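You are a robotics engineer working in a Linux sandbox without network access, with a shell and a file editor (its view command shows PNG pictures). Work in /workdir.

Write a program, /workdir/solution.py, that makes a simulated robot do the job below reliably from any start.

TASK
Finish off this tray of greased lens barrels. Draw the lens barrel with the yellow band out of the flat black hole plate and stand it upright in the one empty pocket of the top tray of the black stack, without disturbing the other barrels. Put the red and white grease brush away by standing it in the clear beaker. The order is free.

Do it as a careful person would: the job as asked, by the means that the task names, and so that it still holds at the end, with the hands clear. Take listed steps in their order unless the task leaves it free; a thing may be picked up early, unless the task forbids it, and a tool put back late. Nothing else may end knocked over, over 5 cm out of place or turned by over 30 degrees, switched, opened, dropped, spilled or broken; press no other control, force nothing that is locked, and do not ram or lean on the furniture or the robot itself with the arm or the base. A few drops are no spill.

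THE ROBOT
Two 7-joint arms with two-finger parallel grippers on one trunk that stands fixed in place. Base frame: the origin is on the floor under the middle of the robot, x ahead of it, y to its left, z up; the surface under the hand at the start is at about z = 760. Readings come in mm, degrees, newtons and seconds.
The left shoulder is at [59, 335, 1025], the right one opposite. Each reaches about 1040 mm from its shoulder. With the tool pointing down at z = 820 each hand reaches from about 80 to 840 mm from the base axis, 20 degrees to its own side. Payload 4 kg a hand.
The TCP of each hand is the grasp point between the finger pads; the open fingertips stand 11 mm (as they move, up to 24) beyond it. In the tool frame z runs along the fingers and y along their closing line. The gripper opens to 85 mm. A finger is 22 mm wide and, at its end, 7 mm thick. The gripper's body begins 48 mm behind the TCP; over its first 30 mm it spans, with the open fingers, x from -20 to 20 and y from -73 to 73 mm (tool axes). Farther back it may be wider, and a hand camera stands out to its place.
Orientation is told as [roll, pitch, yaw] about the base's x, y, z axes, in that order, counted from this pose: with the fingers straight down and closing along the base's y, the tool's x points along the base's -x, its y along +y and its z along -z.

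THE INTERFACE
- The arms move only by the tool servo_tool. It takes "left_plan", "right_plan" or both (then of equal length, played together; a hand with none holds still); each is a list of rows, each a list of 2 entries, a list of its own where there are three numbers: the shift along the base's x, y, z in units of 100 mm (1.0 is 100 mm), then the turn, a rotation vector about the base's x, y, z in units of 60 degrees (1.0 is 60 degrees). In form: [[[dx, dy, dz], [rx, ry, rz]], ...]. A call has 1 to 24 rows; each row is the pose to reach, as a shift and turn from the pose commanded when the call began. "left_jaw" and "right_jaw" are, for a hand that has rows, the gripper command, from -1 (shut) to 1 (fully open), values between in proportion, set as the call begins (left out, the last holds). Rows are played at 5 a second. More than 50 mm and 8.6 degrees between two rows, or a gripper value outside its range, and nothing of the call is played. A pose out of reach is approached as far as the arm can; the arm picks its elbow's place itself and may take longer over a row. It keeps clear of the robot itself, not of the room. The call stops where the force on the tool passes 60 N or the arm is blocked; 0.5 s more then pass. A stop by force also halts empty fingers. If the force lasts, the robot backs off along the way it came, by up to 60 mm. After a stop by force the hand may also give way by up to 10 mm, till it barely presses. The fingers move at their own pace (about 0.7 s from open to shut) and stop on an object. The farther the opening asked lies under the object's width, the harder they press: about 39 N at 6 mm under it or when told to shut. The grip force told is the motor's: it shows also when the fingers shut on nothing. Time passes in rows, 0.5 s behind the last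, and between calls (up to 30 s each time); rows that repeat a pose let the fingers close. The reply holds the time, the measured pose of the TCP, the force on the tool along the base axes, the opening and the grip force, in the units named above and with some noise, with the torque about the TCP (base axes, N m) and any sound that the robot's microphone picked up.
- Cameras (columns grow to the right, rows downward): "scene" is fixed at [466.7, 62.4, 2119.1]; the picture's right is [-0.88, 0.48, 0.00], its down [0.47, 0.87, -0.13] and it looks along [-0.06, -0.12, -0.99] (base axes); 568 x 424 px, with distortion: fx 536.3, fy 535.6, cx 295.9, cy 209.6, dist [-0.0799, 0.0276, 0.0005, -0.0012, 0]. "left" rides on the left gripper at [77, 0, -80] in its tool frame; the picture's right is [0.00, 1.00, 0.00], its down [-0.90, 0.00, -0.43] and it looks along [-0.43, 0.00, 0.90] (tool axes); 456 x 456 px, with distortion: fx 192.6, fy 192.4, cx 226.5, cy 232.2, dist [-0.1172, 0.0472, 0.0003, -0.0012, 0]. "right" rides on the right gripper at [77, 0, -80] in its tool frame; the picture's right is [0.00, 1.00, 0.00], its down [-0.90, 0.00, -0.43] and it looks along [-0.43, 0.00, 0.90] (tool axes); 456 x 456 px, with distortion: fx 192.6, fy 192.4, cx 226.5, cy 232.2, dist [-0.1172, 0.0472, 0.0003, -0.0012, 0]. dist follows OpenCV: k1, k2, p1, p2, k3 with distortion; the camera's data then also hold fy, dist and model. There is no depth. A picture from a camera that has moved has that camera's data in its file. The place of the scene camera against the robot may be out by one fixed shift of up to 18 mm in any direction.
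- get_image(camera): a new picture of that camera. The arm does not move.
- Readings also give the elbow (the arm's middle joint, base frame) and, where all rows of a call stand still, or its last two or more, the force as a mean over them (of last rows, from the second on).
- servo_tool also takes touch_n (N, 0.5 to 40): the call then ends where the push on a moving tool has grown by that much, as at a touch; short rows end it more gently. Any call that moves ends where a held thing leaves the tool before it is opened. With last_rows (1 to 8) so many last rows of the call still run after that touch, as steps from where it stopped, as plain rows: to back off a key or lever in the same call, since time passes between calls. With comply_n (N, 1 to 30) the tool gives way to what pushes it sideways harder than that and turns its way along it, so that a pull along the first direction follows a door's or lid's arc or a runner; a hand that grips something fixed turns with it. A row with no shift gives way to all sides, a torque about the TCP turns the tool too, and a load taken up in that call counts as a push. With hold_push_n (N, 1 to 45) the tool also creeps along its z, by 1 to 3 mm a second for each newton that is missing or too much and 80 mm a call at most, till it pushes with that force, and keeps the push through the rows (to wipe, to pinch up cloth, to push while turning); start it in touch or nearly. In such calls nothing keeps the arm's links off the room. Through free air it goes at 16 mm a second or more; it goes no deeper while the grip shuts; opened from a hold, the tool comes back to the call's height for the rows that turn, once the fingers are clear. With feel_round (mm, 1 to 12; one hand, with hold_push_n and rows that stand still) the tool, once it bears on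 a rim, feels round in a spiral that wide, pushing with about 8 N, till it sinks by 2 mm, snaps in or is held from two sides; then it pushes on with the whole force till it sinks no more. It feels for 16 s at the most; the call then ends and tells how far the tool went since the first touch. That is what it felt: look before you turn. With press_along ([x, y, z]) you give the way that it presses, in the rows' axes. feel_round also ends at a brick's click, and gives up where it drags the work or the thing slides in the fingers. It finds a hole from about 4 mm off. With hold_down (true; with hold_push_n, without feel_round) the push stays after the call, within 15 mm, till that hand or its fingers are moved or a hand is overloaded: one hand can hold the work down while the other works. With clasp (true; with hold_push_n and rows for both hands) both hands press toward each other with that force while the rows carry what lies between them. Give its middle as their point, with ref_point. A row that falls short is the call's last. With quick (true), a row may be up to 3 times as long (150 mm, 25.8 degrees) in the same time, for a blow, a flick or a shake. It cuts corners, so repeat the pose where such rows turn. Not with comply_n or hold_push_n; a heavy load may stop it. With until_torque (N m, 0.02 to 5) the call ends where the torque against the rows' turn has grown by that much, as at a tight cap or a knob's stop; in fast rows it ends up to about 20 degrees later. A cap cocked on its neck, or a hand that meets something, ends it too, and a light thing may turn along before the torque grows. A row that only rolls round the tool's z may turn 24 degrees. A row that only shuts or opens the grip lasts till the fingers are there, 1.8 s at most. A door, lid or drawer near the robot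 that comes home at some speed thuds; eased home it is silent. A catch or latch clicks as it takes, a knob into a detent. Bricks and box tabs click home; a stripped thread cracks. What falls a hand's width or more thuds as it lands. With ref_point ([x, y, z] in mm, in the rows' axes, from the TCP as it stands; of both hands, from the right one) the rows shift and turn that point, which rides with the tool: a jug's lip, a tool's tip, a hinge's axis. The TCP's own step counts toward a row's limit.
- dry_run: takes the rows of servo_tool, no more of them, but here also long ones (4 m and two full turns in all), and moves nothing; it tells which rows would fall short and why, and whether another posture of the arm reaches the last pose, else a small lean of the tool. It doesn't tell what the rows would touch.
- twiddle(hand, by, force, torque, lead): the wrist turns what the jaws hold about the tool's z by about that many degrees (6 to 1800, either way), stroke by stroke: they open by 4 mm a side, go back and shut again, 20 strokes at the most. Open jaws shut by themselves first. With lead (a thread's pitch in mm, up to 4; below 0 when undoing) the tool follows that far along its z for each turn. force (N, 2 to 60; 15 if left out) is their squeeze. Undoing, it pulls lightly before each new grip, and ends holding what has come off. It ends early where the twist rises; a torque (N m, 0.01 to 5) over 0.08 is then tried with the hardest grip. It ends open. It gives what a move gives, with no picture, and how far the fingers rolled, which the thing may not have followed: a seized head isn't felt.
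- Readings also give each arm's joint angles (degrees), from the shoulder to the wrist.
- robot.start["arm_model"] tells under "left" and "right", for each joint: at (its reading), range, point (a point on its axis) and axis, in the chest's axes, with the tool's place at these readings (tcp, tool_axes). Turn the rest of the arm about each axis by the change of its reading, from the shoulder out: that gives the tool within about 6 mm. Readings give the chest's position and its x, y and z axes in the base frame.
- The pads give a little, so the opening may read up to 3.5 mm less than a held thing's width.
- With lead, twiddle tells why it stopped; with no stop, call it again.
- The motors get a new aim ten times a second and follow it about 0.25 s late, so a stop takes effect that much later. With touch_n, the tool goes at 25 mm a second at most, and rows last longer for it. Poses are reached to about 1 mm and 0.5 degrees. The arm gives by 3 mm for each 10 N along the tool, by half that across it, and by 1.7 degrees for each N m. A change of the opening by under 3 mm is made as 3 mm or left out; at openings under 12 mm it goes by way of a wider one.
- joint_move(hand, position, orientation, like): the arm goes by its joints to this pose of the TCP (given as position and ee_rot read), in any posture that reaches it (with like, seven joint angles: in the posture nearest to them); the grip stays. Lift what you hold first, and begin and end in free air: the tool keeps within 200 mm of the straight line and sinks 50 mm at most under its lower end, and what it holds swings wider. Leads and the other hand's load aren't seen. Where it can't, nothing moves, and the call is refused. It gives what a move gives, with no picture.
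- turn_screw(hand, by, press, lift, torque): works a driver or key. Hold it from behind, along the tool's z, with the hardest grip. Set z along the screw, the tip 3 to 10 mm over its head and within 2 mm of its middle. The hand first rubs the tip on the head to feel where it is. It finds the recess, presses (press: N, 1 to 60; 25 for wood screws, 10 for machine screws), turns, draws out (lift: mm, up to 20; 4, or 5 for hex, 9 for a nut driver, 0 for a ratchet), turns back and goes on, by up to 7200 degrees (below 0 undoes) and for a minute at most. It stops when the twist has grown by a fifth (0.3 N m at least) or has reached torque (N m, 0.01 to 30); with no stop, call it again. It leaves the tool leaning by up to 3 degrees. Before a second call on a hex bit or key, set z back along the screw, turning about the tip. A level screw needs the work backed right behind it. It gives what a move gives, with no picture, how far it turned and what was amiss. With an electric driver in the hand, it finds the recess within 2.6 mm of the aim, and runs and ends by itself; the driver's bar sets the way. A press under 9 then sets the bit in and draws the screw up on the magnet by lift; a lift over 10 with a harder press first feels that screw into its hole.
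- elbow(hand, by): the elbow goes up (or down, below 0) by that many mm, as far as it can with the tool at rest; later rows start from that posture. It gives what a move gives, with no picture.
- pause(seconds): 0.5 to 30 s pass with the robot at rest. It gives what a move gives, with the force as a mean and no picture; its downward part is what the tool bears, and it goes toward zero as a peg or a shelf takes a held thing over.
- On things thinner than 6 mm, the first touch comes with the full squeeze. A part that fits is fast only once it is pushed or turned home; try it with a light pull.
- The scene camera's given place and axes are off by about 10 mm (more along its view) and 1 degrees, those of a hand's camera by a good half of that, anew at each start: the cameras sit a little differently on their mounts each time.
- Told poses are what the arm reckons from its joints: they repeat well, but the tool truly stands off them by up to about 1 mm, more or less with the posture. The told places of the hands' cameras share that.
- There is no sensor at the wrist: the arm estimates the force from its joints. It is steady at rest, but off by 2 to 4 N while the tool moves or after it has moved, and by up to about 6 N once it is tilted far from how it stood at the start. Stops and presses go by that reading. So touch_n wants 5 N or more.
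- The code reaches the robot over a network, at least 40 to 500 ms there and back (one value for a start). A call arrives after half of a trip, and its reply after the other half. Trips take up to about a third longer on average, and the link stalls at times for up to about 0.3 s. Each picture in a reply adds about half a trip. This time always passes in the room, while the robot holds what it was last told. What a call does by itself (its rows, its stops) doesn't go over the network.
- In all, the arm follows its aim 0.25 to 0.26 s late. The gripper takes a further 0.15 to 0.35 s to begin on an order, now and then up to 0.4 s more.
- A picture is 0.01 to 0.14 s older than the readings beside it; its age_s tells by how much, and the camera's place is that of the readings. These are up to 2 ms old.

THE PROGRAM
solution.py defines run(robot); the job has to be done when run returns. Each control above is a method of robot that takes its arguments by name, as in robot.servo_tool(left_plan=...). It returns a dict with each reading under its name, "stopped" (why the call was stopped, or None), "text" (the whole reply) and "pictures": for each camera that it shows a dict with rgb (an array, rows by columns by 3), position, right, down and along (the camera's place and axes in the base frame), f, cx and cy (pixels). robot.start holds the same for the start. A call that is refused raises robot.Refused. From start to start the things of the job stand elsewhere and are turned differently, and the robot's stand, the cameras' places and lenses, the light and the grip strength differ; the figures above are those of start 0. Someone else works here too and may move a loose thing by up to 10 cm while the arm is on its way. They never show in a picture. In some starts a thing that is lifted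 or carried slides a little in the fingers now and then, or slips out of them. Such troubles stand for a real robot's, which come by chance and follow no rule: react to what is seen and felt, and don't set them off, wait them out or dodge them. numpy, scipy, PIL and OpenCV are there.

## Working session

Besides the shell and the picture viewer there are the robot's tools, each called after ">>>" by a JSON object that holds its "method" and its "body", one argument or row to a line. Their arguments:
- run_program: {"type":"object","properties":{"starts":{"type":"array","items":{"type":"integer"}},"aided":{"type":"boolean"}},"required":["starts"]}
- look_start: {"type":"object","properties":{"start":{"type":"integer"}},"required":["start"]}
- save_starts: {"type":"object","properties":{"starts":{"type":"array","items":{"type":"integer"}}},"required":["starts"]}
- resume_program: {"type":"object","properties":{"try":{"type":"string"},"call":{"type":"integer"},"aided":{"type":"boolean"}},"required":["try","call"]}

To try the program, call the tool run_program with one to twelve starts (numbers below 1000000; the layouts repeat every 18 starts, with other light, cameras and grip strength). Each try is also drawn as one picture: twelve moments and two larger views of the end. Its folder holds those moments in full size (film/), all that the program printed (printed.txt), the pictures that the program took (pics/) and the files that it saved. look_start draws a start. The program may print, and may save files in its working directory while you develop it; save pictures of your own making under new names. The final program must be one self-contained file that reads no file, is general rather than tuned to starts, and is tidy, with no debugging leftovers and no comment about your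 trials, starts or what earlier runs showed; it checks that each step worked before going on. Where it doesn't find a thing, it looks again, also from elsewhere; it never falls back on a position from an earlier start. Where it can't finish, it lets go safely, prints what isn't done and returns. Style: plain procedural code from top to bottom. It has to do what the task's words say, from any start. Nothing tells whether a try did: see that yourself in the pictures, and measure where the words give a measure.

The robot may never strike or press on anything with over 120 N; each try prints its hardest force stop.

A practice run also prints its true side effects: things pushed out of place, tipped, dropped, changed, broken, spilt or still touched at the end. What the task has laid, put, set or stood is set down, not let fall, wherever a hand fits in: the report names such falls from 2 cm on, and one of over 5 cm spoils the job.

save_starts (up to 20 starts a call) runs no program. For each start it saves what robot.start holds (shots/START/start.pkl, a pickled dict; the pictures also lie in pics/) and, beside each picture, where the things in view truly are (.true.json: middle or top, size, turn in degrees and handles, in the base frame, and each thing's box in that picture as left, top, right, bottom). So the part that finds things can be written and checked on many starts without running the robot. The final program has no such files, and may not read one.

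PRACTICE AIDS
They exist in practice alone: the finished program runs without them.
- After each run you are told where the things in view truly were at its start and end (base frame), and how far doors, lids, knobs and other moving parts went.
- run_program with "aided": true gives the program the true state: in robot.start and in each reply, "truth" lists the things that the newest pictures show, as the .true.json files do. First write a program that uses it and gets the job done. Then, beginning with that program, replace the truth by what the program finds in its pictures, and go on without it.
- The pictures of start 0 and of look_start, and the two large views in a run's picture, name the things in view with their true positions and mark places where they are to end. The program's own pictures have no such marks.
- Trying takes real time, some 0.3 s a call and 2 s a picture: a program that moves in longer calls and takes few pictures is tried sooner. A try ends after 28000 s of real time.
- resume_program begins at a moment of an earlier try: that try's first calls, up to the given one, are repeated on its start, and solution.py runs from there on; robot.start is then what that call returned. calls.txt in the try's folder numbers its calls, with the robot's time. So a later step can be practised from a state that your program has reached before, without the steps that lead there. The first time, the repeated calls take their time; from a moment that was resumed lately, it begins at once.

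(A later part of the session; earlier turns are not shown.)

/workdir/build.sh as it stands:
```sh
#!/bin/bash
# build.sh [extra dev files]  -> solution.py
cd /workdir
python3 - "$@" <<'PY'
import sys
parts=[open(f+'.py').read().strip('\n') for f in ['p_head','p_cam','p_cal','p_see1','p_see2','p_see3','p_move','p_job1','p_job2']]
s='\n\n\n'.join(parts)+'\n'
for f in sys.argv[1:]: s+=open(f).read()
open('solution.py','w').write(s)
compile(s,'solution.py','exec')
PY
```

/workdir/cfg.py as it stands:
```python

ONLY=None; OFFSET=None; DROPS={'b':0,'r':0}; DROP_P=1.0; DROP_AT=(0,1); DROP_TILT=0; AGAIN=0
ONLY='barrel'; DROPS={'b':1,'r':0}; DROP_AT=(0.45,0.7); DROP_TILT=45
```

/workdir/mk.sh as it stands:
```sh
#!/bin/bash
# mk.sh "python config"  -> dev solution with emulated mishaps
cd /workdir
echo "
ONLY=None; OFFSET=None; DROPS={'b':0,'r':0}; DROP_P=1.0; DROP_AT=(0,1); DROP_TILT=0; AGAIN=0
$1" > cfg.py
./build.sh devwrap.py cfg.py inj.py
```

```bash
cd /workdir; cat p_see3.py p_move.py
```

```text
# Stretches of the brush from its handle's tip: colour map, from, to, weight on the brush, weight beside it.
BRUSH_STRIPES = [("red", 2, 8, 1.0, -1.0), ("red", 11, 91, -0.3, 0.0), ("white", 11, 91, 0.3, -0.3),
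                 ("red", 94, 148, 1.0, -1.0), ("red", 86, 92, -1.0, 0.0), ("red", 150, 158, -1.0, 0.0),
                 ("yellow", 193, 209, 0.6, -0.6), ("yellow", 184, 191, -0.6, 0.0)]
BRUSH_LENGTH, RED_MIDDLE = 210.0, 122.0


def brush_match(cams, middles, axes):
    """For each pose: the colour of each stretch on the brush and beside it."""
    axes = unit(axes)
    shown = np.zeros((2, len(middles), len(BRUSH_STRIPES)))
    for cam in cams:
        side = unit(np.cross(axes, cam["place"] - middles))
        for i, (colour, first, last, _, _) in enumerate(BRUSH_STRIPES):
            line = middles[:, None] + np.linspace(first, last, 12)[:, None] * axes[:, None] - RED_MIDDLE * axes[:, None]
            across = [sample(cam, colour, line + off * side[:, None]).mean(1) for off in (-2, 0, 2, -7, 7)]
            shown[:, :, i] += np.mean(across[:3], 0), np.mean(across[3:], 0)
    return shown / len(cams)


def brush_score(cams, middles, axes):
    first, last, on, beside = np.array([stripe[1:] for stripe in BRUSH_STRIPES]).T
    shown = brush_match(cams, middles, axes)
    return (shown[0] * on + shown[1] * beside) @ (last - first + 8) / 100


def shows_brush(cam, middle, axis):
    on, beside = brush_match([cam], middle[None], axis[None])[:, 0]
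    return on[3] > 0.25 and on[3] - beside[3] > 0.06 and on[1] < 0.6 * on[3] and (on[2] > 0.4 or on[6] > 0.4)


def fit_brush(cams, middle, axis, shift, turn):
    """The pose near the given one that suits the pictures best: middle of the red part, axis, score."""
    best, score = best_fit(lambda q: brush_score(cams, q[:, :3], q[:, 3:]),
                           np.r_[middle, axis], np.r_[np.ones(3) * shift, np.ones(3) * turn], 12)
    return best[:3], unit(best[3:]), score


def find_brush(cams):
    """The middle of the brush's red part and its axis toward the bristles, however it lies or leans; None if not seen."""
    sights = []
    for cam in cams:
        ridge = cv2.morphologyEx(cv2.GaussianBlur(cam["red"], (0, 0), 0.7), cv2.MORPH_TOPHAT, np.ones((13, 13)))
        sights.append([])
        for pixels in blobs((ridge > 0.07) & (ridge > 0.45 * cv2.dilate(ridge, np.ones((7, 7)))) & (cam["red"] > 0.25)):
            mean = pixels.mean(0)
            _, spread, ways = np.linalg.svd(pixels - mean, full_matrices=False)
            reach = (pixels - mean) @ ways[0]
            if spread[0] > 2.5 * spread[1] and np.ptp(reach) > 10:
                sights[-1].append(rays(cam, mean + np.outer([reach.min(), reach.max()], ways[0])))
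    guesses = []
    for i, j in combinations(range(len(cams)), 2):
        for rays_a, rays_b, order in product(sights[i], sights[j], (1, -1)):
            ends, miss = meet(cams[i], rays_a, cams[j], rays_b[::order])
            if miss.max() < 7 and 40 < np.linalg.norm(ends[1] - ends[0]) < 72 and TABLE - 15 < ends[:, 2].mean() < 950:
                guesses += [np.r_[ends.mean(0), way * unit(ends[1] - ends[0])] for way in (1, -1)]
    if not guesses:
        return None
    guesses = np.array(guesses)
    found = []
    for guess in guesses[np.argsort(-brush_score(cams, guesses[:, :3], guesses[:, 3:]))[:6]]:
        middle, axis, score = fit_brush(cams, guess[:3], guess[3:], 2.5, 0.06)
        if sum(shows_brush(cam, middle, axis) for cam in cams) >= 2:
            found.append((score, middle, axis))
    return max(found, key=lambda f: f[0])[1:] if found else None
# ---------------------------------------------------------------- Moving and looking

# Views as (turn away from the arm's reach, pitch, distance, aim to the side).
NEAR_VIEWS = [(55, -18, 270, 0), (100, -18, 270, 0), (130, 30, 280, 0), (165, -15, 270, 0)]
FAR_VIEWS = [(130, 38, 290, 0), (180, 26, 270, 0), (230, 38, 290, 0)]
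CALIBRATION_VIEWS = [(50, 0, 370, 0), (50, 0, 290, 0.4), (50, 0, 290, -0.4), (50, -25, 300, 0),
                     (100, -25, 300, 0), (110, 22, 290, 0), (165, 0, 300, 0.25), (165, -15, 300, -0.25)]
HOME_JOINTS = [-10, 12, 0, 88, 0, 80, 140]
WORK_SPOTS = {"left": np.array([530, 30, 768.0]), "right": np.array([530, -90, 768.0])}
BENCH_SPOTS = [np.array([x, y, MAT]) for x in (450, 760) for y in (-420, -170, 80, 330)]


def attitude(yaw, pitch, roll=0.0):
    """The tool's axes. The camera is on the side opposite to the yaw; a positive pitch lifts that side."""
    return Rotation.from_euler("xyz", [roll, pitch, yaw], degrees=True).as_matrix() * [-1, 1, -1]


def pose(tcp, yaw, pitch):
    return np.r_[tcp, yaw, pitch, 0.0]


def raised(start, by):
    return start + [0, 0, by, 0, 0, 0]


def raised_to(start, z):
    return raised(start, max(z - start[2], 0))


def hand_for(place, held, yaw, pitch):
    """The hand's pose that brings a point of the tool frame to this place."""
    return pose(place - attitude(yaw, pitch) @ held, yaw, pitch)


def backed(start, by):
    return hand_for(start[:3], np.array([0, 0, by]), *start[3:5])


def note(arm, reply, yaw):
    """Keep a reply's readings of this arm. Its yaw counts on past a half turn, nearest to the given one."""
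    roll, pitch, told = reply[arm["hand"] + "_ee_rot"]
    arm["pose"] = np.r_[reply[arm["hand"] + "_position"], yaw + (told - yaw + 180) % 360 - 180, pitch, roll]
    arm["gap"] = reply[arm["hand"] + "_finger_gap"]
    arm["holds"] = arm["gap"] > 4 and reply[arm["hand"] + "_grasp_force"] > 5


def new_arm(robot, hand):
    side = 1 if hand == "left" else -1
    arm = {"robot": robot, "hand": hand, "side": side, "shoulder": SHOULDER * [1, side, 1], "mount": np.zeros(6)}
    note(arm, robot.start, 0)
    return arm


def route(start, poses, step, turn):
    """Poses from start through the given ones, less than step (mm) and turn (degrees) apart."""
    way = [start]
    for goal in poses:
        change = goal - way[-1]
        count = int(max(np.linalg.norm(change[:3]) / step, np.linalg.norm(change[3:]) / turn)) + 1
        way += list(way[-1] + np.outer(np.arange(1, count + 1) / count, change))
    return way[1:]


def plan(arm, way):
    """The rows for these poses, as the argument that the robot takes."""
    rows, turn = [], np.zeros(3)
    for goal in way:
        short = Rotation.from_matrix(attitude(*goal[3:]) @ attitude(*arm["pose"][3:]).T).as_rotvec(degrees=True)
        turn = min(short, short - 360 * unit(short), key=lambda v: np.linalg.norm(v - turn))
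        rows.append([((goal - arm["pose"])[:3] / 100).tolist(), (turn / 60).tolist()])
    return {arm["hand"] + "_plan": rows}


def is_at(arm, goal):
    return np.abs(arm["pose"] - goal).max() < 3


def move(arm, *poses, step=45.0, gap=None, **options):
    """Go through the poses; whether the hand got there without a stop."""
    if gap is not None:
        options[arm["hand"] + "_jaw"] = gap / 42.5 - 1
    while poses:
        way = route(arm["pose"], poses, step, 7.8)
        part, poses = way[:21], way[21:]
        reply = arm["robot"].servo_tool(**plan(arm, part + part[-1:]), **options)
        note(arm, reply, part[-1][3])
        if reply["stopped"] or not is_at(arm, part[-1]):
            return False
    return True


def stay(arm, **options):
    """A call whose row stands still."""
    reply = arm["robot"].servo_tool(**plan(arm, [arm["pose"]]), **options)
    note(arm, reply, arm["pose"][3])


def set_gap(arm, gap):
    stay(arm, **{arm["hand"] + "_jaw": gap / 42.5 - 1})


def let_go(arm):
    """If the fingers still hold something, lower it until it rests and open them."""
    if arm["holds"]:
        move(arm, raised(arm["pose"], TABLE - arm["pose"][2]), step=4, touch_n=6)
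        set_gap(arm, min(arm["gap"] + 12, 85))


def can_reach(arm, *poses):
    way = route(arm["pose"], poses, 400, 50)
    try:
        return "every row is in reach" in arm["robot"].dry_run(**plan(arm, way))["text"]
    except arm["robot"].Refused:
        return False


def over_the_top(start, goal, height=SAFE_HEIGHT):
    """The way from one pose to another: straight up, across above the things, straight down."""
    return [raised_to(end, height) for end in (start, goal) if end[2] < height - 2] + [goal]


def travel(arm, goal, gap=None):
    return move(arm, *over_the_top(arm["pose"], goal), gap=gap)


def park(arm):
    """Rise and go to the arm's own side, into a posture with the elbow up and the wrist unwound."""
    home = pose([450, 400 * arm["side"], 1100], 50 * arm["side"], 0)
    if is_at(arm, home):
        return
    if arm["pose"][2] < 1030:
        move(arm, raised_to(arm["pose"], 1040))
    try:
        reply = arm["robot"].joint_move(hand=arm["hand"], position=home[:3].tolist(),
                                        orientation=[0, 0, home[3]], like=HOME_JOINTS)
        note(arm, reply, home[3])
    except arm["robot"].Refused:
        move(arm, home)


def look(arm):
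    return camera(arm["robot"].get_image(camera=arm["hand"])["pictures"][arm["hand"]], arm["mount"])


def view_pose(arm, spot, turn, pitch, distance, aside):
    """A pose above the things from which the camera sees the spot clear of the fingers."""
    yaw = bearing(spot - arm["shoulder"]) + arm["side"] * turn
    tcp = spot - attitude(yaw, pitch) @ (CAMERA_PLACE + distance * unit([-0.22, aside, 1]))
    return raised_to(pose(tcp, yaw, pitch), SAFE_HEIGHT)


def look_round(arm, spot, views=None):
    if views is None:
        views = NEAR_VIEWS if np.linalg.norm((spot - arm["shoulder"])[:2]) < 640 else FAR_VIEWS
    poses = [view_pose(arm, spot, *view) for view in views]
    if abs(poses[-1][3] - arm["pose"][3]) < abs(poses[0][3] - arm["pose"][3]):
        poses.reverse()
    cams = []
    for goal in poses:
        travel(arm, goal)
        cams.append(look(arm))
    return cams


def calibrate(arm, spot):
    """Find how the hand's camera sits on its mount; gives the pictures taken for it."""
    cams = look_round(arm, spot, CALIBRATION_VIEWS)
    arm["mount"] = fit_mount(cams, track_features(cams, spot))
    return [camera(cam["pic"], arm["mount"]) for cam in cams]


def search(arm, find, near, cams=None):
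    """What find makes of the pictures at hand, else of new ones: round near, then all over the arm's side."""
    spots = sorted((s for s in BENCH_SPOTS if arm["side"] * s[1] > -200), key=lambda s: np.linalg.norm(s - near))
    for spot in [near] * (2 if cams else 1) + spots:
        cams = cams or look_round(arm, spot)
        found = find(cams)
        if found is not None:
            return found, cams
        cams = None
    return None, None
```

```bash
cd /workdir; cat p_job1.py
```

```text
# ---------------------------------------------------------------- Room for the hand

MAP_CELLS, MAP_CELL = 1200, 2.0

# The hand as boxes in the tool frame: x from, x to, half width, z from, z to.
HAND_BOXES = [(-11, 11, 29, -14, 24), (-20, 20, 45, -28, -14), (-20, 20, 58, -42, -28), (-20, 20, 70, -100, -42),
              (-42, 42, 42, -240, -100), (-58, -30, 25, -125, -85), (20, 98, 16, -120, -80)]
HAND_POINTS = np.array([point for x0, x1, half, z0, z1 in HAND_BOXES for point in product(
    *[np.linspace(a, b, int((b - a) / 12) + 2) for a, b in [(x0, x1), (-half, half), (z0, z1)]])])


def map_cells(points):
    return np.clip(np.round(points[..., :2] / MAP_CELL) + MAP_CELLS // 2, 0, MAP_CELLS - 1).astype(np.int32)


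def height_map(tops, radius, tray=None):
    """How high things stand, seen from above and with a margin: round ones with these tops, and the stack."""
    heights = np.zeros((MAP_CELLS, MAP_CELLS), np.float32)
    if tray:
        middle, size, angle = cv2.minAreaRect(map_cells(np.vstack([tray["tops"], tray["pocket"]])))
        corners = cv2.boxPoints((middle, np.add(size, 2 * STACK_BORDER / MAP_CELL), angle))
        cv2.fillConvexPoly(heights, corners.round().astype(np.int32), TRAY_TOP - 3)
        tops = np.vstack([tops, tray["tops"]])
    for top in sorted(tops, key=lambda top: top[2]):
        cv2.circle(heights, map_cells(top).tolist(), int((radius + 4) / MAP_CELL), top[2] + 4, -1)
    return heights.T


def is_clear(heights, hand):
    points = hand[:3] + HAND_POINTS @ attitude(*hand[3:]).T
    return (points[:, 2] > heights[tuple(map_cells(points).T)]).all()


# ---------------------------------------------------------------- The barrel

BARREL_LIFT = 42.0


def barrel_axis(upright):
    """The held barrel's axis in the tool frame, given the pitch at which it would stand upright."""
    return np.stack([np.sin(np.radians(upright)), 0 * upright, -np.cos(np.radians(upright))], -1)


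def barrel_in_fingers(upright, past):
    """Where the barrel's middle belongs in the tool frame: 20 mm of its far end free, the pads this far past its axis."""
    sin, cos = np.sin(np.radians(upright)), np.cos(np.radians(upright))
    way, sin, cos = -np.sign(sin * cos), abs(sin), abs(cos)
    return (np.array([way * sin, 0, cos]) * (11 * sin + 24 * cos + 2)
            + np.array([-way * cos, 0, sin]) * (11 * cos + 24 * sin - past))


def side_grips(centre, seen_axis):
    """Grips across the barrel, each with where it can bring it and a cost that is low for the most useful.

    A barrel that has fallen over is turned upright in steps by way of the mat. Lean is how it is set down there
    (0 upright, 90 lying, 180 on its lens); None stands for the pocket. The fingers close along a standing
    barrel's tilt, which squares it.
    """
    standing = is_standing(seen_axis)
    axis = UP * np.sign(seen_axis[2]) if standing else seen_axis
    yaws = np.arange(15, 300, 15) if standing else (bearing(axis) + np.array([30, 210])) % 360 - 30
    for yaw, pitch, past in product(yaws, [0, *range(-45, 66, 10)], (10.5, 5.0)):
        x, _, z = axis @ attitude(yaw, pitch)
        upright = np.degrees(np.arctan2(x, -z))
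        held = barrel_in_fingers(upright, past)
        tilt_left = max(abs(seen_axis @ heading(yaw)) - 0.25, 0) * standing
        for rank, lean in [(0, None), (1, 0), (2, 90), (2, -90), (3, 180)]:
            last = (upright - (lean or 0) + 180) % 360 - 180
            if abs(last) < 36 or (lean is not None and -46 < last < 66):
                effort = abs(yaw - 45) / 10 + ((pitch - 10 * (rank > 0)) ** 2 + (last - 10 * (rank > 0)) ** 2) / 40
                yield {"cost": 1000 * rank + 400 * tilt_left - 6 * past + effort, "take": hand_for(centre, held, yaw, pitch),
                       "axis": axis, "held": held, "opening": 40.0, "upright": upright, "lean": lean, "pitch": last}


def clearing_grips(centre, seen_axis):
    """Wide grips that take a barrel however it lies against a wall, good only for setting it down in the open."""
    depth, lean = (25, 0) if is_standing(seen_axis) else (19, 90)
    for yaw, pitch, aside in product(np.arange(-15, 300, 7.5), (-15, -25), (6.5, 9.5)):
        held = np.array([-aside, 0, depth])
        yield {"cost": 4000 + 10 * aside - pitch + abs(yaw - 45) / 10, "take": hand_for(centre, held, yaw, pitch),
               "axis": seen_axis, "held": held, "opening": 56.0, "lean": lean, "pitch": pitch}


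def way_across(start, goal, height):
    """The way to carry the barrel: back along the fingers, across at this height and down to just over the goal."""
    back = backed(start, BARREL_LIFT - 4)
    return [back, *over_the_top(back, raised(goal, BARREL_LIFT), height)]


def setting_pose(grip):
    return hand_for(grip["place"], grip["held"], grip["yaw"], grip["pitch"])


def plan_setting(arm, grip, places, heights, way_in):
    """The grip with the first place and yaw that give room and reach, and a height to carry at; None if there is none."""
    start = way_in[-1]
    yaws = sorted(range(30, 151, 15), key=lambda yaw: abs(yaw - (start[3] if grip["lean"] is None else 90)))
    pitches = [grip["pitch"]] + {None: [], 0: [0]}.get(grip["lean"], [-35, 55])
    free = (dict(grip, place=place, yaw=yaw) for place, yaw in product(places, yaws)
            if all(is_clear(heights, hand_for(place, grip["held"], yaw, pitch)) for pitch in pitches))
    for setting in islice(free, 8):
        goal = setting_pose(setting)
        height = min(max(start[2], goal[2]) + BARREL_LIFT, CARRY_HEIGHT)
        if not all(is_clear(heights, hand) for hand in route(start, way_across(start, goal, height), 15, 8)):
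            height = CARRY_HEIGHT
        if can_reach(arm, *way_in, *way_across(start, goal, height), goal):
            return dict(setting, height=height)
    return None


def plan_barrel(arm, centre, axis, pocket, spots, heights):
    """The best grip for which both the taking and the setting down work out; None if there is none."""
    grips = sorted([*side_grips(centre, axis), *clearing_grips(centre, axis)], key=lambda grip: grip["cost"])
    free = (grip for grip in grips if all(is_clear(heights, backed(grip["take"], by)) for by in (0, BARREL_LIFT)))
    for grip in islice(free, 120):
        way_in = [*over_the_top(arm["pose"], backed(grip["take"], BARREL_LIFT)), grip["take"]]
        if can_reach(arm, *way_in):
            places = [pocket] if grip["lean"] is None else spots + UP * (BARREL_HALF if grip["lean"] in (0, 180) else BARREL_RADIUS)
            setting = plan_setting(arm, grip, places, heights, way_in)
            if setting:
                return setting
    return None


def take_barrel(arm, centre, grip):
    """Look at the barrel from close by and close the fingers on it; whether it is held."""
    if not travel(arm, backed(grip["take"], BARREL_LIFT), gap=grip["opening"]):
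        return False
    cam = look(arm)
    seen = fit_barrel([cam], centre, grip["axis"], np.array([2, 2, 0]), 0)[0]
    if not shows_barrel(cam, seen, grip["axis"]) or np.linalg.norm(seen - centre) > 6:
        return False
    take = hand_for(seen, grip["held"], *grip["take"][3:5])
    move(arm, backed(take, 30), take, step=4, touch_n=8)
    if np.abs(arm["pose"] - take).max() > 5:
        return False
    set_gap(arm, 0)
    return arm["holds"] and 18 < arm["gap"] < grip["opening"] - 11


def see_held_barrel(arm, cam, grip):
    """The middle of the barrel's collar in the tool frame and its upright pitch, as four numbers."""
    tcp, axes = arm["pose"][:3], attitude(*arm["pose"][3:])

    def score(tries):
        ways = barrel_axis(tries[:, 3]) @ axes.T
        return barrel_score([cam], tcp + tries[:, :3] @ axes.T - 12 * ways, ways)

    return best_fit(score, np.r_[grip["held"] + 12 * barrel_axis(grip["upright"]), grip["upright"]], [2, 1, 2, 5], 12)[0]


def after_slide(grip, slid):
    """The grip once the barrel has slid in the fingers by this much; changes within the noise don't count."""
    slid = slid * (np.abs(slid) > [2, np.inf, 2, 6])
    upright = grip["upright"] + slid[3]
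    held = grip["held"] + slid[:3] + 12 * (barrel_axis(grip["upright"]) - barrel_axis(upright))
    return dict(grip, held=held, upright=upright, pitch=min(grip["pitch"] + slid[3], 66))


def bring_barrel(arm, grip):
    """Carry the barrel to just over its place; whether it is there and still held."""
    return move(arm, *way_across(arm["pose"], setting_pose(grip), grip["height"])) and arm["holds"]


def lower_barrel(arm, grip):
    """Set the barrel down by touch, feeling for the way in if it lands on the pocket's rim; whether that worked."""
    goal = setting_pose(grip)
    move(arm, raised(goal, BARREL_LIFT - 6), raised(goal, -2.5), step=4, touch_n=6)
    for _ in range(3):
        if arm["holds"] and grip["lean"] is None and 6 < arm["pose"][2] - goal[2] < 24:
            stay(arm, hold_push_n=7, feel_round=6, press_along=[0, 0, -1])
    if not arm["holds"] or arm["pose"][2] - goal[2] > 6:
        return False
    set_gap(arm, arm["gap"] + 10)
    move(arm, backed(arm["pose"], BARREL_LIFT))
    return True


def carry_barrel(arm, grip, spots, heights):
    """Take the held barrel to its place, or if it won't go into the pocket, to the mat; whether it got to its place."""
    if grip["lean"] is not None:
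        return bring_barrel(arm, grip) and lower_barrel(arm, grip)
    before = see_held_barrel(arm, look(arm), grip)
    if bring_barrel(arm, grip):
        cam = look(arm)
        grip = after_slide(grip, see_held_barrel(arm, cam, grip) - before)
        if measure_ring([cam], POCKET, grip["place"])[1] > 0.4 and lower_barrel(arm, grip):
            return True
    aside = arm["holds"] and plan_setting(arm, dict(grip, lean=0), spots + UP * BARREL_HALF, heights, [arm["pose"]])
    if aside and bring_barrel(arm, aside):
        lower_barrel(arm, aside)
    return False


def seat_barrel(arm):
    """Get the banded barrel into the empty pocket; gives what went wrong, or None."""
    near, tray = WORK_SPOTS["left"], None
    cams = calibrate(arm, near)
    others, mat = find_rings(cams, MAT_LENS, 0.52), bare_mat(cams, near)[0]
    tray_spot = at_height(np.percentile(mat, [2, 98], axis=0).mean(0) if len(mat) else near, TRAY_TOP)
    for attempts_left in range(ATTEMPTS, -1, -1):
        barrel, cams = search(arm, find_barrel, near, cams)
        if barrel is None:
            return "it was not found"
        centre, axis = barrel
        from_pocket = np.linalg.norm((centre - tray["pocket"])[:2]) if tray else np.inf
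        if from_pocket < 7 and axis[2] > 0.9 and centre[2] < TRAY_TOP + 4:
            return None
        if not attempts_left:
            return "every attempt failed"
        if from_pocket > 40:
            tray = search(arm, find_tray, tray_spot)[0]
        if tray is None:
            return "the empty pocket was not found"
        tray_spot = tray["tops"].mean(0)
        others = np.vstack([others, find_rings(cams, MAT_LENS, 0.52)])
        others = others[np.linalg.norm((others - centre)[:, :2], axis=1) > 18]
        spots, heights = bare_spots(cams, centre), height_map(others, BARREL_RADIUS, tray)
        grip = plan_barrel(arm, centre, axis, tray["pocket"], spots, heights)
        if grip is None:
            return "the hand has no room to take it"
        near, cams = centre, None
        if take_barrel(arm, centre, grip):
            near = grip["place"] if carry_barrel(arm, grip, spots, heights) else at_height(arm["pose"], MAT)
        let_go(arm)
```

```bash
cd /workdir; cat p_job2.py; cat devwrap.py inj.py dev.py lsheet.py
```

```text
# ---------------------------------------------------------------- The brush

BRUSH_OPEN, BRUSH_FREE, BRUSH_SLOPE = 20.0, 40.0, 64.0
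WATCH_VIEW = (155, 50, 330, 0)

# Ways to hold the brush, the plainest first. End: the tip that it will stand on (1 the handle's, -1 the bristles').
# Along: how far from that tip it is held. Facing: the camera is toward its other end (1) or toward that tip (-1).
# Tilt: how far the fingers point to the camera's side, which gives more reach.
BRUSH_STYLES = [{"end": end, "along": along, "facing": facing, "tilt": tilt}
                for along, facing, tilt in [(122, 1, 0), (145, 1, 0), (122, 1, 15), (175, 1, 0), (175, -1, 22), (175, -1, 40)]
                for end in (1, -1)]
BRUSH_STYLES.sort(key=lambda style: (style["facing"] < 0, style["end"] < 0))


def brush_foot(brush, end):
    """That tip of the brush, and the way from it to the other one."""
    middle, axis = brush
    return middle + axis * (BRUSH_LENGTH * (end < 0) - RED_MIDDLE), axis * end


def stands_in(beaker, brush):
    foot, way = brush_foot(brush, 1 if brush[1][2] > 0 else -1)
    return way[2] > 0.7 and foot[2] < BEAKER_FLOOR + 15 and np.linalg.norm((foot - beaker)[:2]) < BEAKER_RADIUS + 3


def in_tool_frame(arm, brush):
    axes = attitude(*arm["pose"][3:])
    return (brush[0] - arm["pose"][:3]) @ axes, brush[1] @ axes


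def brush_hand(brush, style, depth):
    """The hand's pose across the brush, with the brush this far ahead of the grasp point."""
    foot, way = brush_foot(brush, style["end"])
    ahead = style["facing"] * way
    yaw, pitch = (bearing(ahead) + 140) % 360 - 320, np.degrees(np.arcsin(ahead[2])) + style["tilt"]
    return hand_for(foot + style["along"] * way, np.array([0, 0, depth]), yaw, pitch)


def free_styles(arm, brush, beaker):
    """The ways to hold the brush that are in reach and keep the hand clear of the beaker."""
    heights = height_map([beaker], BEAKER_RADIUS + 2)
    for style in BRUSH_STYLES:
        way_in = [brush_hand(brush, style, depth) for depth in (150, 105, 60, 18)]
        if all(is_clear(heights, hand) for hand in way_in) and can_reach(arm, *over_the_top(arm["pose"], way_in[0]), way_in[-1]):
            yield style


def take_brush(arm, brush, style):
    """Look at the brush from close by and close the fingers on it; where it is in the tool frame, or None."""
    for depth in (150, 60):
        hand = brush_hand(brush, style, depth)
        if not (travel(arm, hand, gap=BRUSH_OPEN) if depth > 100 else move(arm, hand)):
            return None
        cam = look(arm)
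        if in_sight(cam, project(cam, brush[0])):
            seen = fit_brush([cam], *brush, np.array([2, 2, 0]), np.array([0.02, 0.02, 0]))[:2]
            if not shows_brush(cam, *seen) or np.linalg.norm(seen[0] - brush[0]) > 8:
                return None
            brush = seen
    deepest = brush_hand(brush, style, 14)
    move(arm, brush_hand(brush, style, 52), deepest, step=3, touch_n=6)
    if np.linalg.norm((arm["pose"] - deepest)[:3]) > 12 + style["tilt"] / 6:
        return None
    move(arm, raised(arm["pose"], 0.6))
    set_gap(arm, 0)
    return in_tool_frame(arm, brush) if arm["holds"] and arm["gap"] < 13 else None


def brush_on_foot(arm, place, held, style):
    """The hand's pose that has the brush's foot at this place and its other end leaning away from the arm."""
    foot, way = brush_foot(held, style["end"])
    facing = style["facing"]
    rise = np.degrees(np.arctan2(-way[2], facing * way[0]))
    pitch = np.clip(facing * (BRUSH_SLOPE - rise), -50, 80)
    return hand_for(place, foot, bearing(place - arm["shoulder"]) - 90 - 80 * facing, pitch)


def lower_brush(arm, held, style, beaker):
    """Set the brush's foot on the near side of the beaker's floor by touch, and let go; whether that worked."""
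    seat = brush_on_foot(arm, at_height(beaker, BEAKER_FLOOR) - 20 * heading(bearing(beaker - arm["shoulder"])), held, style)
    if move(arm, brush_on_foot(arm, beaker + 10 * UP, held, style), raised(seat, 12), step=25):
        move(arm, raised(seat, -6), step=3, touch_n=5)
    if not arm["holds"] or arm["pose"][2] > seat[2] + 10:
        return False
    set_gap(arm, BRUSH_FREE)
    move(arm, backed(arm["pose"], 80))
    return True


def carry_brush(arm, held, style, beaker, watcher, watch):
    """Stand the held brush in the beaker while the other hand's camera watches, or else take it back to where it lay.

    Gives the place to look for it next.
    """
    start = arm["pose"]
    hover = brush_on_foot(arm, beaker + 22 * UP, held, style)
    if move(arm, *over_the_top(start, hover, hover[2])) and arm["holds"]:
        if not is_at(watcher, watch["pose"]):
            travel(watcher, watch["pose"])
        cams = [look(watcher), look(arm)]
        tcp, axes = arm["pose"][:3], attitude(*arm["pose"][3:])
        seen = fit_brush(cams, tcp + axes @ held[0], axes @ held[1], 2, 0.05)[:2]
        if shows_brush(cams[0], *seen):
            held = in_tool_frame(arm, seen)
        beaker, clearness = measure_ring(cams[:1], RIM, beaker)
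        if clearness > 0.6 * watch["clearness"] and lower_brush(arm, held, style, beaker):
            return beaker + 30 * UP
    if arm["holds"]:
        park(watcher)
        move(arm, *over_the_top(arm["pose"], raised(start, 15), hover[2]))
    return at_height(arm["pose"], TABLE)


def stand_brush(arm, watcher):
    """Get the brush into the beaker; gives what went wrong, or None."""
    near, misses = WORK_SPOTS["right"], 0
    rims = find_rings([camera(arm["robot"].get_image(camera="scene")["pictures"]["scene"])], RIM, 0.4, 700)
    beaker = rims[0] if len(rims) else near
    cams = calibrate(arm, near)
    for attempts_left in range(ATTEMPTS, -1, -1):
        brush, cams = search(arm, find_brush, near, cams)
        if brush is None:
            return "it was not found"
        beaker = search(arm, find_beaker, beaker, cams if abs(brush[1][2]) > 0.7 else None)[0]
        if beaker is None:
            return "the beaker was not found"
        if stands_in(beaker, brush):
            return None
        if not attempts_left:
            return "every attempt failed"
        park(arm)
        styles = list(islice(free_styles(arm, brush, beaker), misses // 2 + 1))
        if not styles:
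            return "it lies where the hand can't take it"
        watch = {"pose": view_pose(watcher, beaker, *WATCH_VIEW)}
        travel(watcher, watch["pose"])
        beaker, watch["clearness"] = measure_ring([look(watcher)], RIM, beaker)
        if np.linalg.norm((brush[0] - watch["pose"][:3])[:2]) < 230:
            park(watcher)
        held = take_brush(arm, brush, styles[-1])
        if held is None:
            near, misses = brush[0], misses + 1
        else:
            near = carry_brush(arm, held, styles[-1], beaker, watcher, watch)
        let_go(arm)
        park(watcher)
        park(arm)
        cams = None


# ---------------------------------------------------------------- The job

def run(robot):
    left, right = new_arm(robot, "left"), new_arm(robot, "right")
    park(right)
    park(left)
    for task, arms, undone in [(seat_barrel, [left], "the barrel with the yellow band is not in the tray"),
                               (stand_brush, [right, left], "the brush is not in the beaker")]:
        try:
            trouble = task(*arms)
        except robot.Refused as refusal:
            trouble = f"the robot refused a call ({refusal})"
            let_go(arms[0])
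        if trouble:
            print(f"Not done: {undone}; {trouble}.")
        for arm in arms:
            park(arm)


# ================= dev only =================
import pickle as _pk, time as _time, traceback as _tb, json as _json
np.set_printoptions(precision=1, suppress=True, linewidth=220)
_L, _T, _ST, _TXT = [], {}, {}, []
_MAIN = ['sample lens barrel', 'front right pocket', 'grease brush', 'beaker']
_CTX = []
def _log(*a): _TXT.append('%6.1f ' % _ST.get('time_s', 0) + ' '.join(str(x) for x in a))
def _at(n):
    t = _T.get(n); return np.full(3, np.nan) if t is None else np.array(t.get('centre', t.get('top')), float)
def _take(r):
    for x in r.get('truth') or []:
        old = _T.get(x['name']); c = x.get('centre', x.get('top'))
        if x['name'] in _MAIN and (not old or np.linalg.norm(np.subtract(c, old.get('centre', old.get('top')))) > 1.5 or old.get('tilt') != x.get('tilt')):
            _log('      T', x['name'], c, x.get('yaw'), x.get('tilt'))
        _T[x['name']] = x
class _Proxy:
    def __init__(s, robot):
        s.r, s.start, s.Refused = robot, robot.start, robot.Refused
        _ST.update({k: v for k, v in robot.start.items() if k not in ('pictures', 'truth', 'arm_model')}); _take(robot.start)
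    def servo_tool(s, **k):
        h = 'left' if 'left_plan' in k else 'right'
        r = _inject(s, h, k) or s.r.servo_tool(**k)
        _ST.update({a: v for a, v in r.items() if a not in ('pictures', 'truth', 'arm_model')})
        ex = [l[:110] for l in r['text'].split('\n') if 'reach' in l or 'heard' in l or 'short' in l]
        _log('  ', h[0], len(k[h + '_plan']), np.array(r[h + '_position']), np.array(r[h + '_ee_rot']), 'gap', r[h + '_finger_gap'], r[h + '_grasp_force'], 'F', np.array(r[h + '_wrist_force']), np.array(r[h + '_joint angles']).round().astype(int), (r['stopped'] or '')[:90], ex or '')
        if r['stopped'] and 'as much as was asked' not in r['stopped']: print('%.0f' % r['time_s'], _CTX[-1:], r['stopped'][:80])
        if 'out of reach' in r['text']: print('%.0f' % r['time_s'], _CTX[-1:], h, 'short')
        if 'feel_round' in k: _log('   FEEL', [l for l in r['text'].split('\n') if 'felt' in l or 'touch' in l or 'sank' in l]); print('%.0f feel' % r['time_s'], r[h + '_position'])
        _take(r); return r
    def get_image(s, camera):
        r = s.r.get_image(camera=camera); _take(r)
        tag = _CTX[-1] if _CTX else ''
        _L.append(dict(tag=tag, cam=camera, pic=r['pictures'][camera], truth=r.get('truth'), state=dict(_ST)))
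        _log('   pic', len(_L) - 1, camera, tag); return r
    def joint_move(s, **k):
        h = k['hand']
        try: r = s.r.joint_move(**k)
        except s.Refused as e: print('joint_move refused', str(e)[:150]); raise
        _ST.update({a: v for a, v in r.items() if a not in ('pictures', 'truth', 'arm_model')})
        _log('  J', h[0], np.array(r[h + '_position']), np.array(r[h + '_ee_rot']), np.array(r[h + '_joint angles']).round().astype(int), r['stopped'] or '')
        _take(r); return r
    def dry_run(s, **k):
        r = s.r.dry_run(**k)
        if 'every row' not in r['text']: _log('   dry', r['text'][:160].replace('\n', ' '))
        return r
def _short(v):
    if isinstance(v, dict): return {k: _short(x) for k, x in v.items() if k != 'robot'} if 'pic' not in v else 'cam'
    if isinstance(v, (list, tuple)): return [_short(x) for x in v][:8]
    if isinstance(v, np.ndarray): return v.round(2).tolist() if v.size < 8 else 'array%s' % (v.shape,)
    return round(float(v), 2) if isinstance(v, (float, np.floating)) else v
def _trace(name, ctx):
    f = globals()[name]
    def g(*a, **k):
        if ctx: _CTX.append(name); _log('>', name)
        t = _time.process_time()
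        try: v = f(*a, **k)
        finally:
            if ctx: _CTX.pop()
        if name == 'calibrate': _log('  mount', a[0]['mount'].round(2).tolist()); _ST['mount_' + a[0]['hand']] = a[0]['mount']
        else: _log(' =', name, a[1][:2] if name in ('measure_ring', 'find_rings') else '', _short(v), 'cpu %.2f' % (_time.process_time() - t))
        return v
    globals()[name] = g
for _n in ['calibrate', 'take_barrel', 'carry_barrel', 'lower_barrel', 'take_brush', 'carry_brush', 'lower_brush', 'let_go', 'seat_barrel', 'stand_brush']: _trace(_n, True)
for _n in ['find_barrel', 'find_brush', 'find_tray', 'find_beaker', 'plan_barrel', 'measure_ring', 'find_rings', 'see_held_barrel']: _trace(_n, False)
def _trace_in(name):
    f = globals()[name]
    def g(*a, **k):
        import sys
        v = f(*a, **k)
        if sys._getframe(1).f_code.co_name.startswith(('take_', 'carry_')): _log(' =', name, _short(v))
        return v
    globals()[name] = g
for _n in ['fit_barrel', 'fit_brush', 'shows_barrel', 'shows_brush']: _trace_in(_n)
def _inject(s, h, k): return None
_run = run
def run(robot):
    try: _run(_Proxy(robot))
    except Exception: print(_tb.format_exc()[-900:])
    open('log.txt', 'w').write('\n'.join(_TXT) + '\n'); _pk.dump(_L, open('log.pkl', 'wb'))
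    n = lambda s: sum(('> ' + s) in l for l in _TXT)
    print('t %.0f pics %d takes %d/%d' % (_ST['time_s'], len(_L), n('take_barrel'), n('take_brush')))

# ---- dev: emulated mishaps
import os as _os
_RNG = np.random.default_rng(int.from_bytes(_os.urandom(4), 'little'))
_N = {'b': 0, 'r': 0}
if ONLY == 'barrel': stand_brush = lambda *a: None
if ONLY == 'brush': seat_barrel = lambda *a: None
if OFFSET:
    _ft = find_tray
    def find_tray(cams):
        t = _ft(cams)
        if t and not _N.get('off'):
            off = _RNG.uniform(*OFFSET) * heading(_RNG.uniform(0, 360)); t['pocket'] = t['pocket'] + off; print('offset', off[:2]); _N['off'] = 1
        return t
def _inject(s, h, k):
    ctx = _CTX[-1] if _CTX else ''
    key = 'b' if h == 'left' else 'r'
    if ctx not in {'b': ['carry_barrel'] + ['lower_barrel'] * AGAIN, 'r': ['carry_brush'] + ['lower_brush'] * AGAIN}[key] or _ST[h + '_grasp_force'] < 5 or _ST[h + '_finger_gap'] < 4: return None
    rows = k[h + '_plan']
    if _N[key] >= DROPS[key] or len(rows) < 4 or _RNG.random() > DROP_P: return None
    _N[key] += 1
    n = len(rows) - 1
    i = int(np.clip(_RNG.uniform(*DROP_AT) * n, 1, n - 1))
    A = np.array(rows)
    s.r.servo_tool(**{h + '_plan': A[:i].tolist()})
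    R0 = Rotation.from_rotvec(A[i - 1, 1] * 60, degrees=True)
    rest = [[(r[0] - A[i - 1, 0]).tolist(), ((Rotation.from_rotvec(r[1] * 60, degrees=True) * R0.inv()).as_rotvec(degrees=True) / 60).tolist()] for r in A[i:i + 3]]
    if key == 'b' and DROP_TILT:
        t = _RNG.uniform(0.6, 1) * DROP_TILT * heading(_RNG.uniform(0, 360)); m = int(np.linalg.norm(t) / 8) + 1
        s.r.servo_tool(**{h + '_plan': [[[0, 0, 0], (t * (j + 1) / m / 60).tolist()] for j in range(m)]})
        rest = [[r[0], [0, 0, 0]] for r in rest]
    r = s.r.servo_tool(**{h + '_plan': rest, h + '_jaw': (_ST[h + '_finger_gap'] + 10) / 42.5 - 1})
    r = s.r.servo_tool(**{h + '_plan': [[[0, 0, 0], [0, 0, 0]]], h + '_jaw': -1}); _take(r)
    name = 'sample lens barrel' if key == 'b' else 'grease brush'
    _log('   DROP', i, n)
    print('%.0f drop at' % r['time_s'], np.array(r[h + '_position']).round(), '->', _at(name), _T[name].get('yaw'), _T[name].get('tilt'))
    r['stopped'] = 'emulated: the held thing left the tool'
    return r
_pb = plan_barrel
def plan_barrel(arm, centre, axis, *a):
    g = _pb(arm, centre, axis, *a); n = 'sample lens barrel'
    print('%.0f' % _ST['time_s'], 'true', _at(n), _T[n].get('tilt'), 'err', (centre - _at(n)).round(), 'tilt %.0f' % np.degrees(np.arccos(axis[2])), g and (g['take'][3:5].round().tolist(), g['lean'], round(g['pitch']), g['place'].round().tolist(), g['yaw'], g['opening'], round(g['height'])))
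    return g
_tkb = take_brush
def take_brush(arm, brush, style):
    n = 'grease brush'; v = _tkb(arm, brush, style)
    print('%.0f' % _ST['time_s'], 'brush', brush[0].round(), '%.0f %.0f' % (bearing(brush[1]), np.degrees(np.arcsin(brush[1][2]))), list(style.values()), v and v[0].round())
    return v
import pickle,glob,sys,time
for f in ['p_head','p_cam','p_cal','p_see1','p_see2','p_see3','p_move','p_job1','p_job2']: exec(open(f+'.py').read())
np.set_printoptions(precision=1,suppress=True,linewidth=200)
DOWN=np.diag([-1.,1,-1])
def load(d): return pickle.load(open(d+'/log.pkl','rb'))
def tru(e,n):
    t=[t for t in e['truth'] or [] if t['name']==n]
    return t[0] if t else None
def tat(e,n):
    t=tru(e,n); return None if t is None else np.array(t.get('centre',t.get('top')),float)
def mk(e,mount=None): return camera(e['pic'],np.zeros(6) if mount is None else mount)
def tool(e):
    st=e['state'];h=e['cam'];return np.array(st[h+'_position']),Rotation.from_euler('xyz',st[h+'_ee_rot'],degrees=True).as_matrix()@DOWN
def pick(L,cam,*tags): return [e for e in L if e['cam']==cam and e['tag'] in tags]
RUNS=sorted(glob.glob('runs/00[67]_*'))
try: M=pickle.load(open('mounts.pkl','rb'))
except Exception: M={}
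def mo(L,h): return [e['state']['mount_'+h] for e in L if 'mount_'+h in e['state']][0]
def cm(L,*idx): return [mk(L[i],mo(L,L[i]['cam'])) for i in idx]
def crop(cam,p,half=30,sc=5):
    u,v=project(cam,np.array(p,float)); M_=np.array([[sc,0,sc*(half-u)],[0,sc,sc*(half-v)]],float)
    im=cv2.warpAffine(cam['pic']['rgb'][:,:,::-1].copy(),M_,(2*half*sc,2*half*sc),flags=cv2.INTER_CUBIC)
    return (255*(im/255.)**0.7).astype(np.uint8)
def grid(ims,cols,out='v/a.png'):
    ims=list(ims)
    while len(ims)%cols: ims.append(np.zeros_like(ims[0]))
    cv2.imwrite(out,np.vstack([np.hstack(ims[i:i+cols]) for i in range(0,len(ims),cols)]))
import pickle,cv2,numpy as np,sys,glob
# usage: lsheet.py out scale cols cam:tag[,cam:tag] rundirs...
out,sc,cols,tags=sys.argv[1],float(sys.argv[2]),int(sys.argv[3]),sys.argv[4].split(',')
ims=[]
for d in sys.argv[5:]:
  for i,e in enumerate(pickle.load(open(d+'/log.pkl','rb'))):
    if e['cam']+':'+e['tag'] in tags or str(i) in tags:
        im=cv2.resize(e['pic']['rgb'][:,:,::-1].copy(),None,fx=sc,fy=sc,interpolation=cv2.INTER_CUBIC if sc>1 else cv2.INTER_AREA)
        cv2.putText(im,f"{d.split('start')[-1]}/{i}:{e['tag']}",(5,15),0,0.5,(0,255,0),1); ims.append(im)
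h=max(i.shape[0] for i in ims);w=max(i.shape[1] for i in ims)
ims=[cv2.copyMakeBorder(i,0,h-i.shape[0],0,w-i.shape[1],0) for i in ims]
while len(ims)%cols: ims.append(np.zeros_like(ims[0]))
cv2.imwrite(out,np.vstack([np.hstack(ims[i:i+cols]) for i in range(0,len(ims),cols)]))
```

View /workdir/start0/pics/000_scene.png

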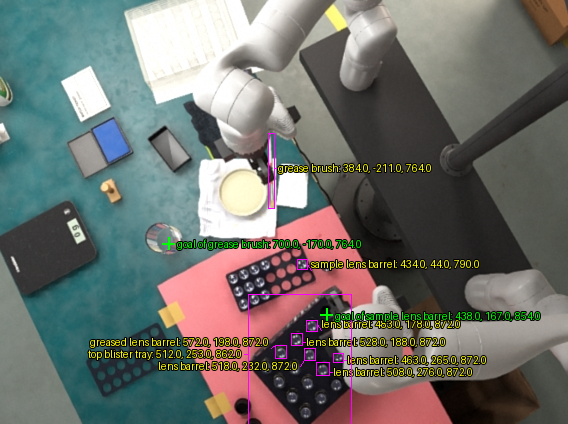

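```bash
cd /workdir; ./mk.sh "ONLY='brush'"; wc -l solution.py
```

```text
1163 solution.py
```

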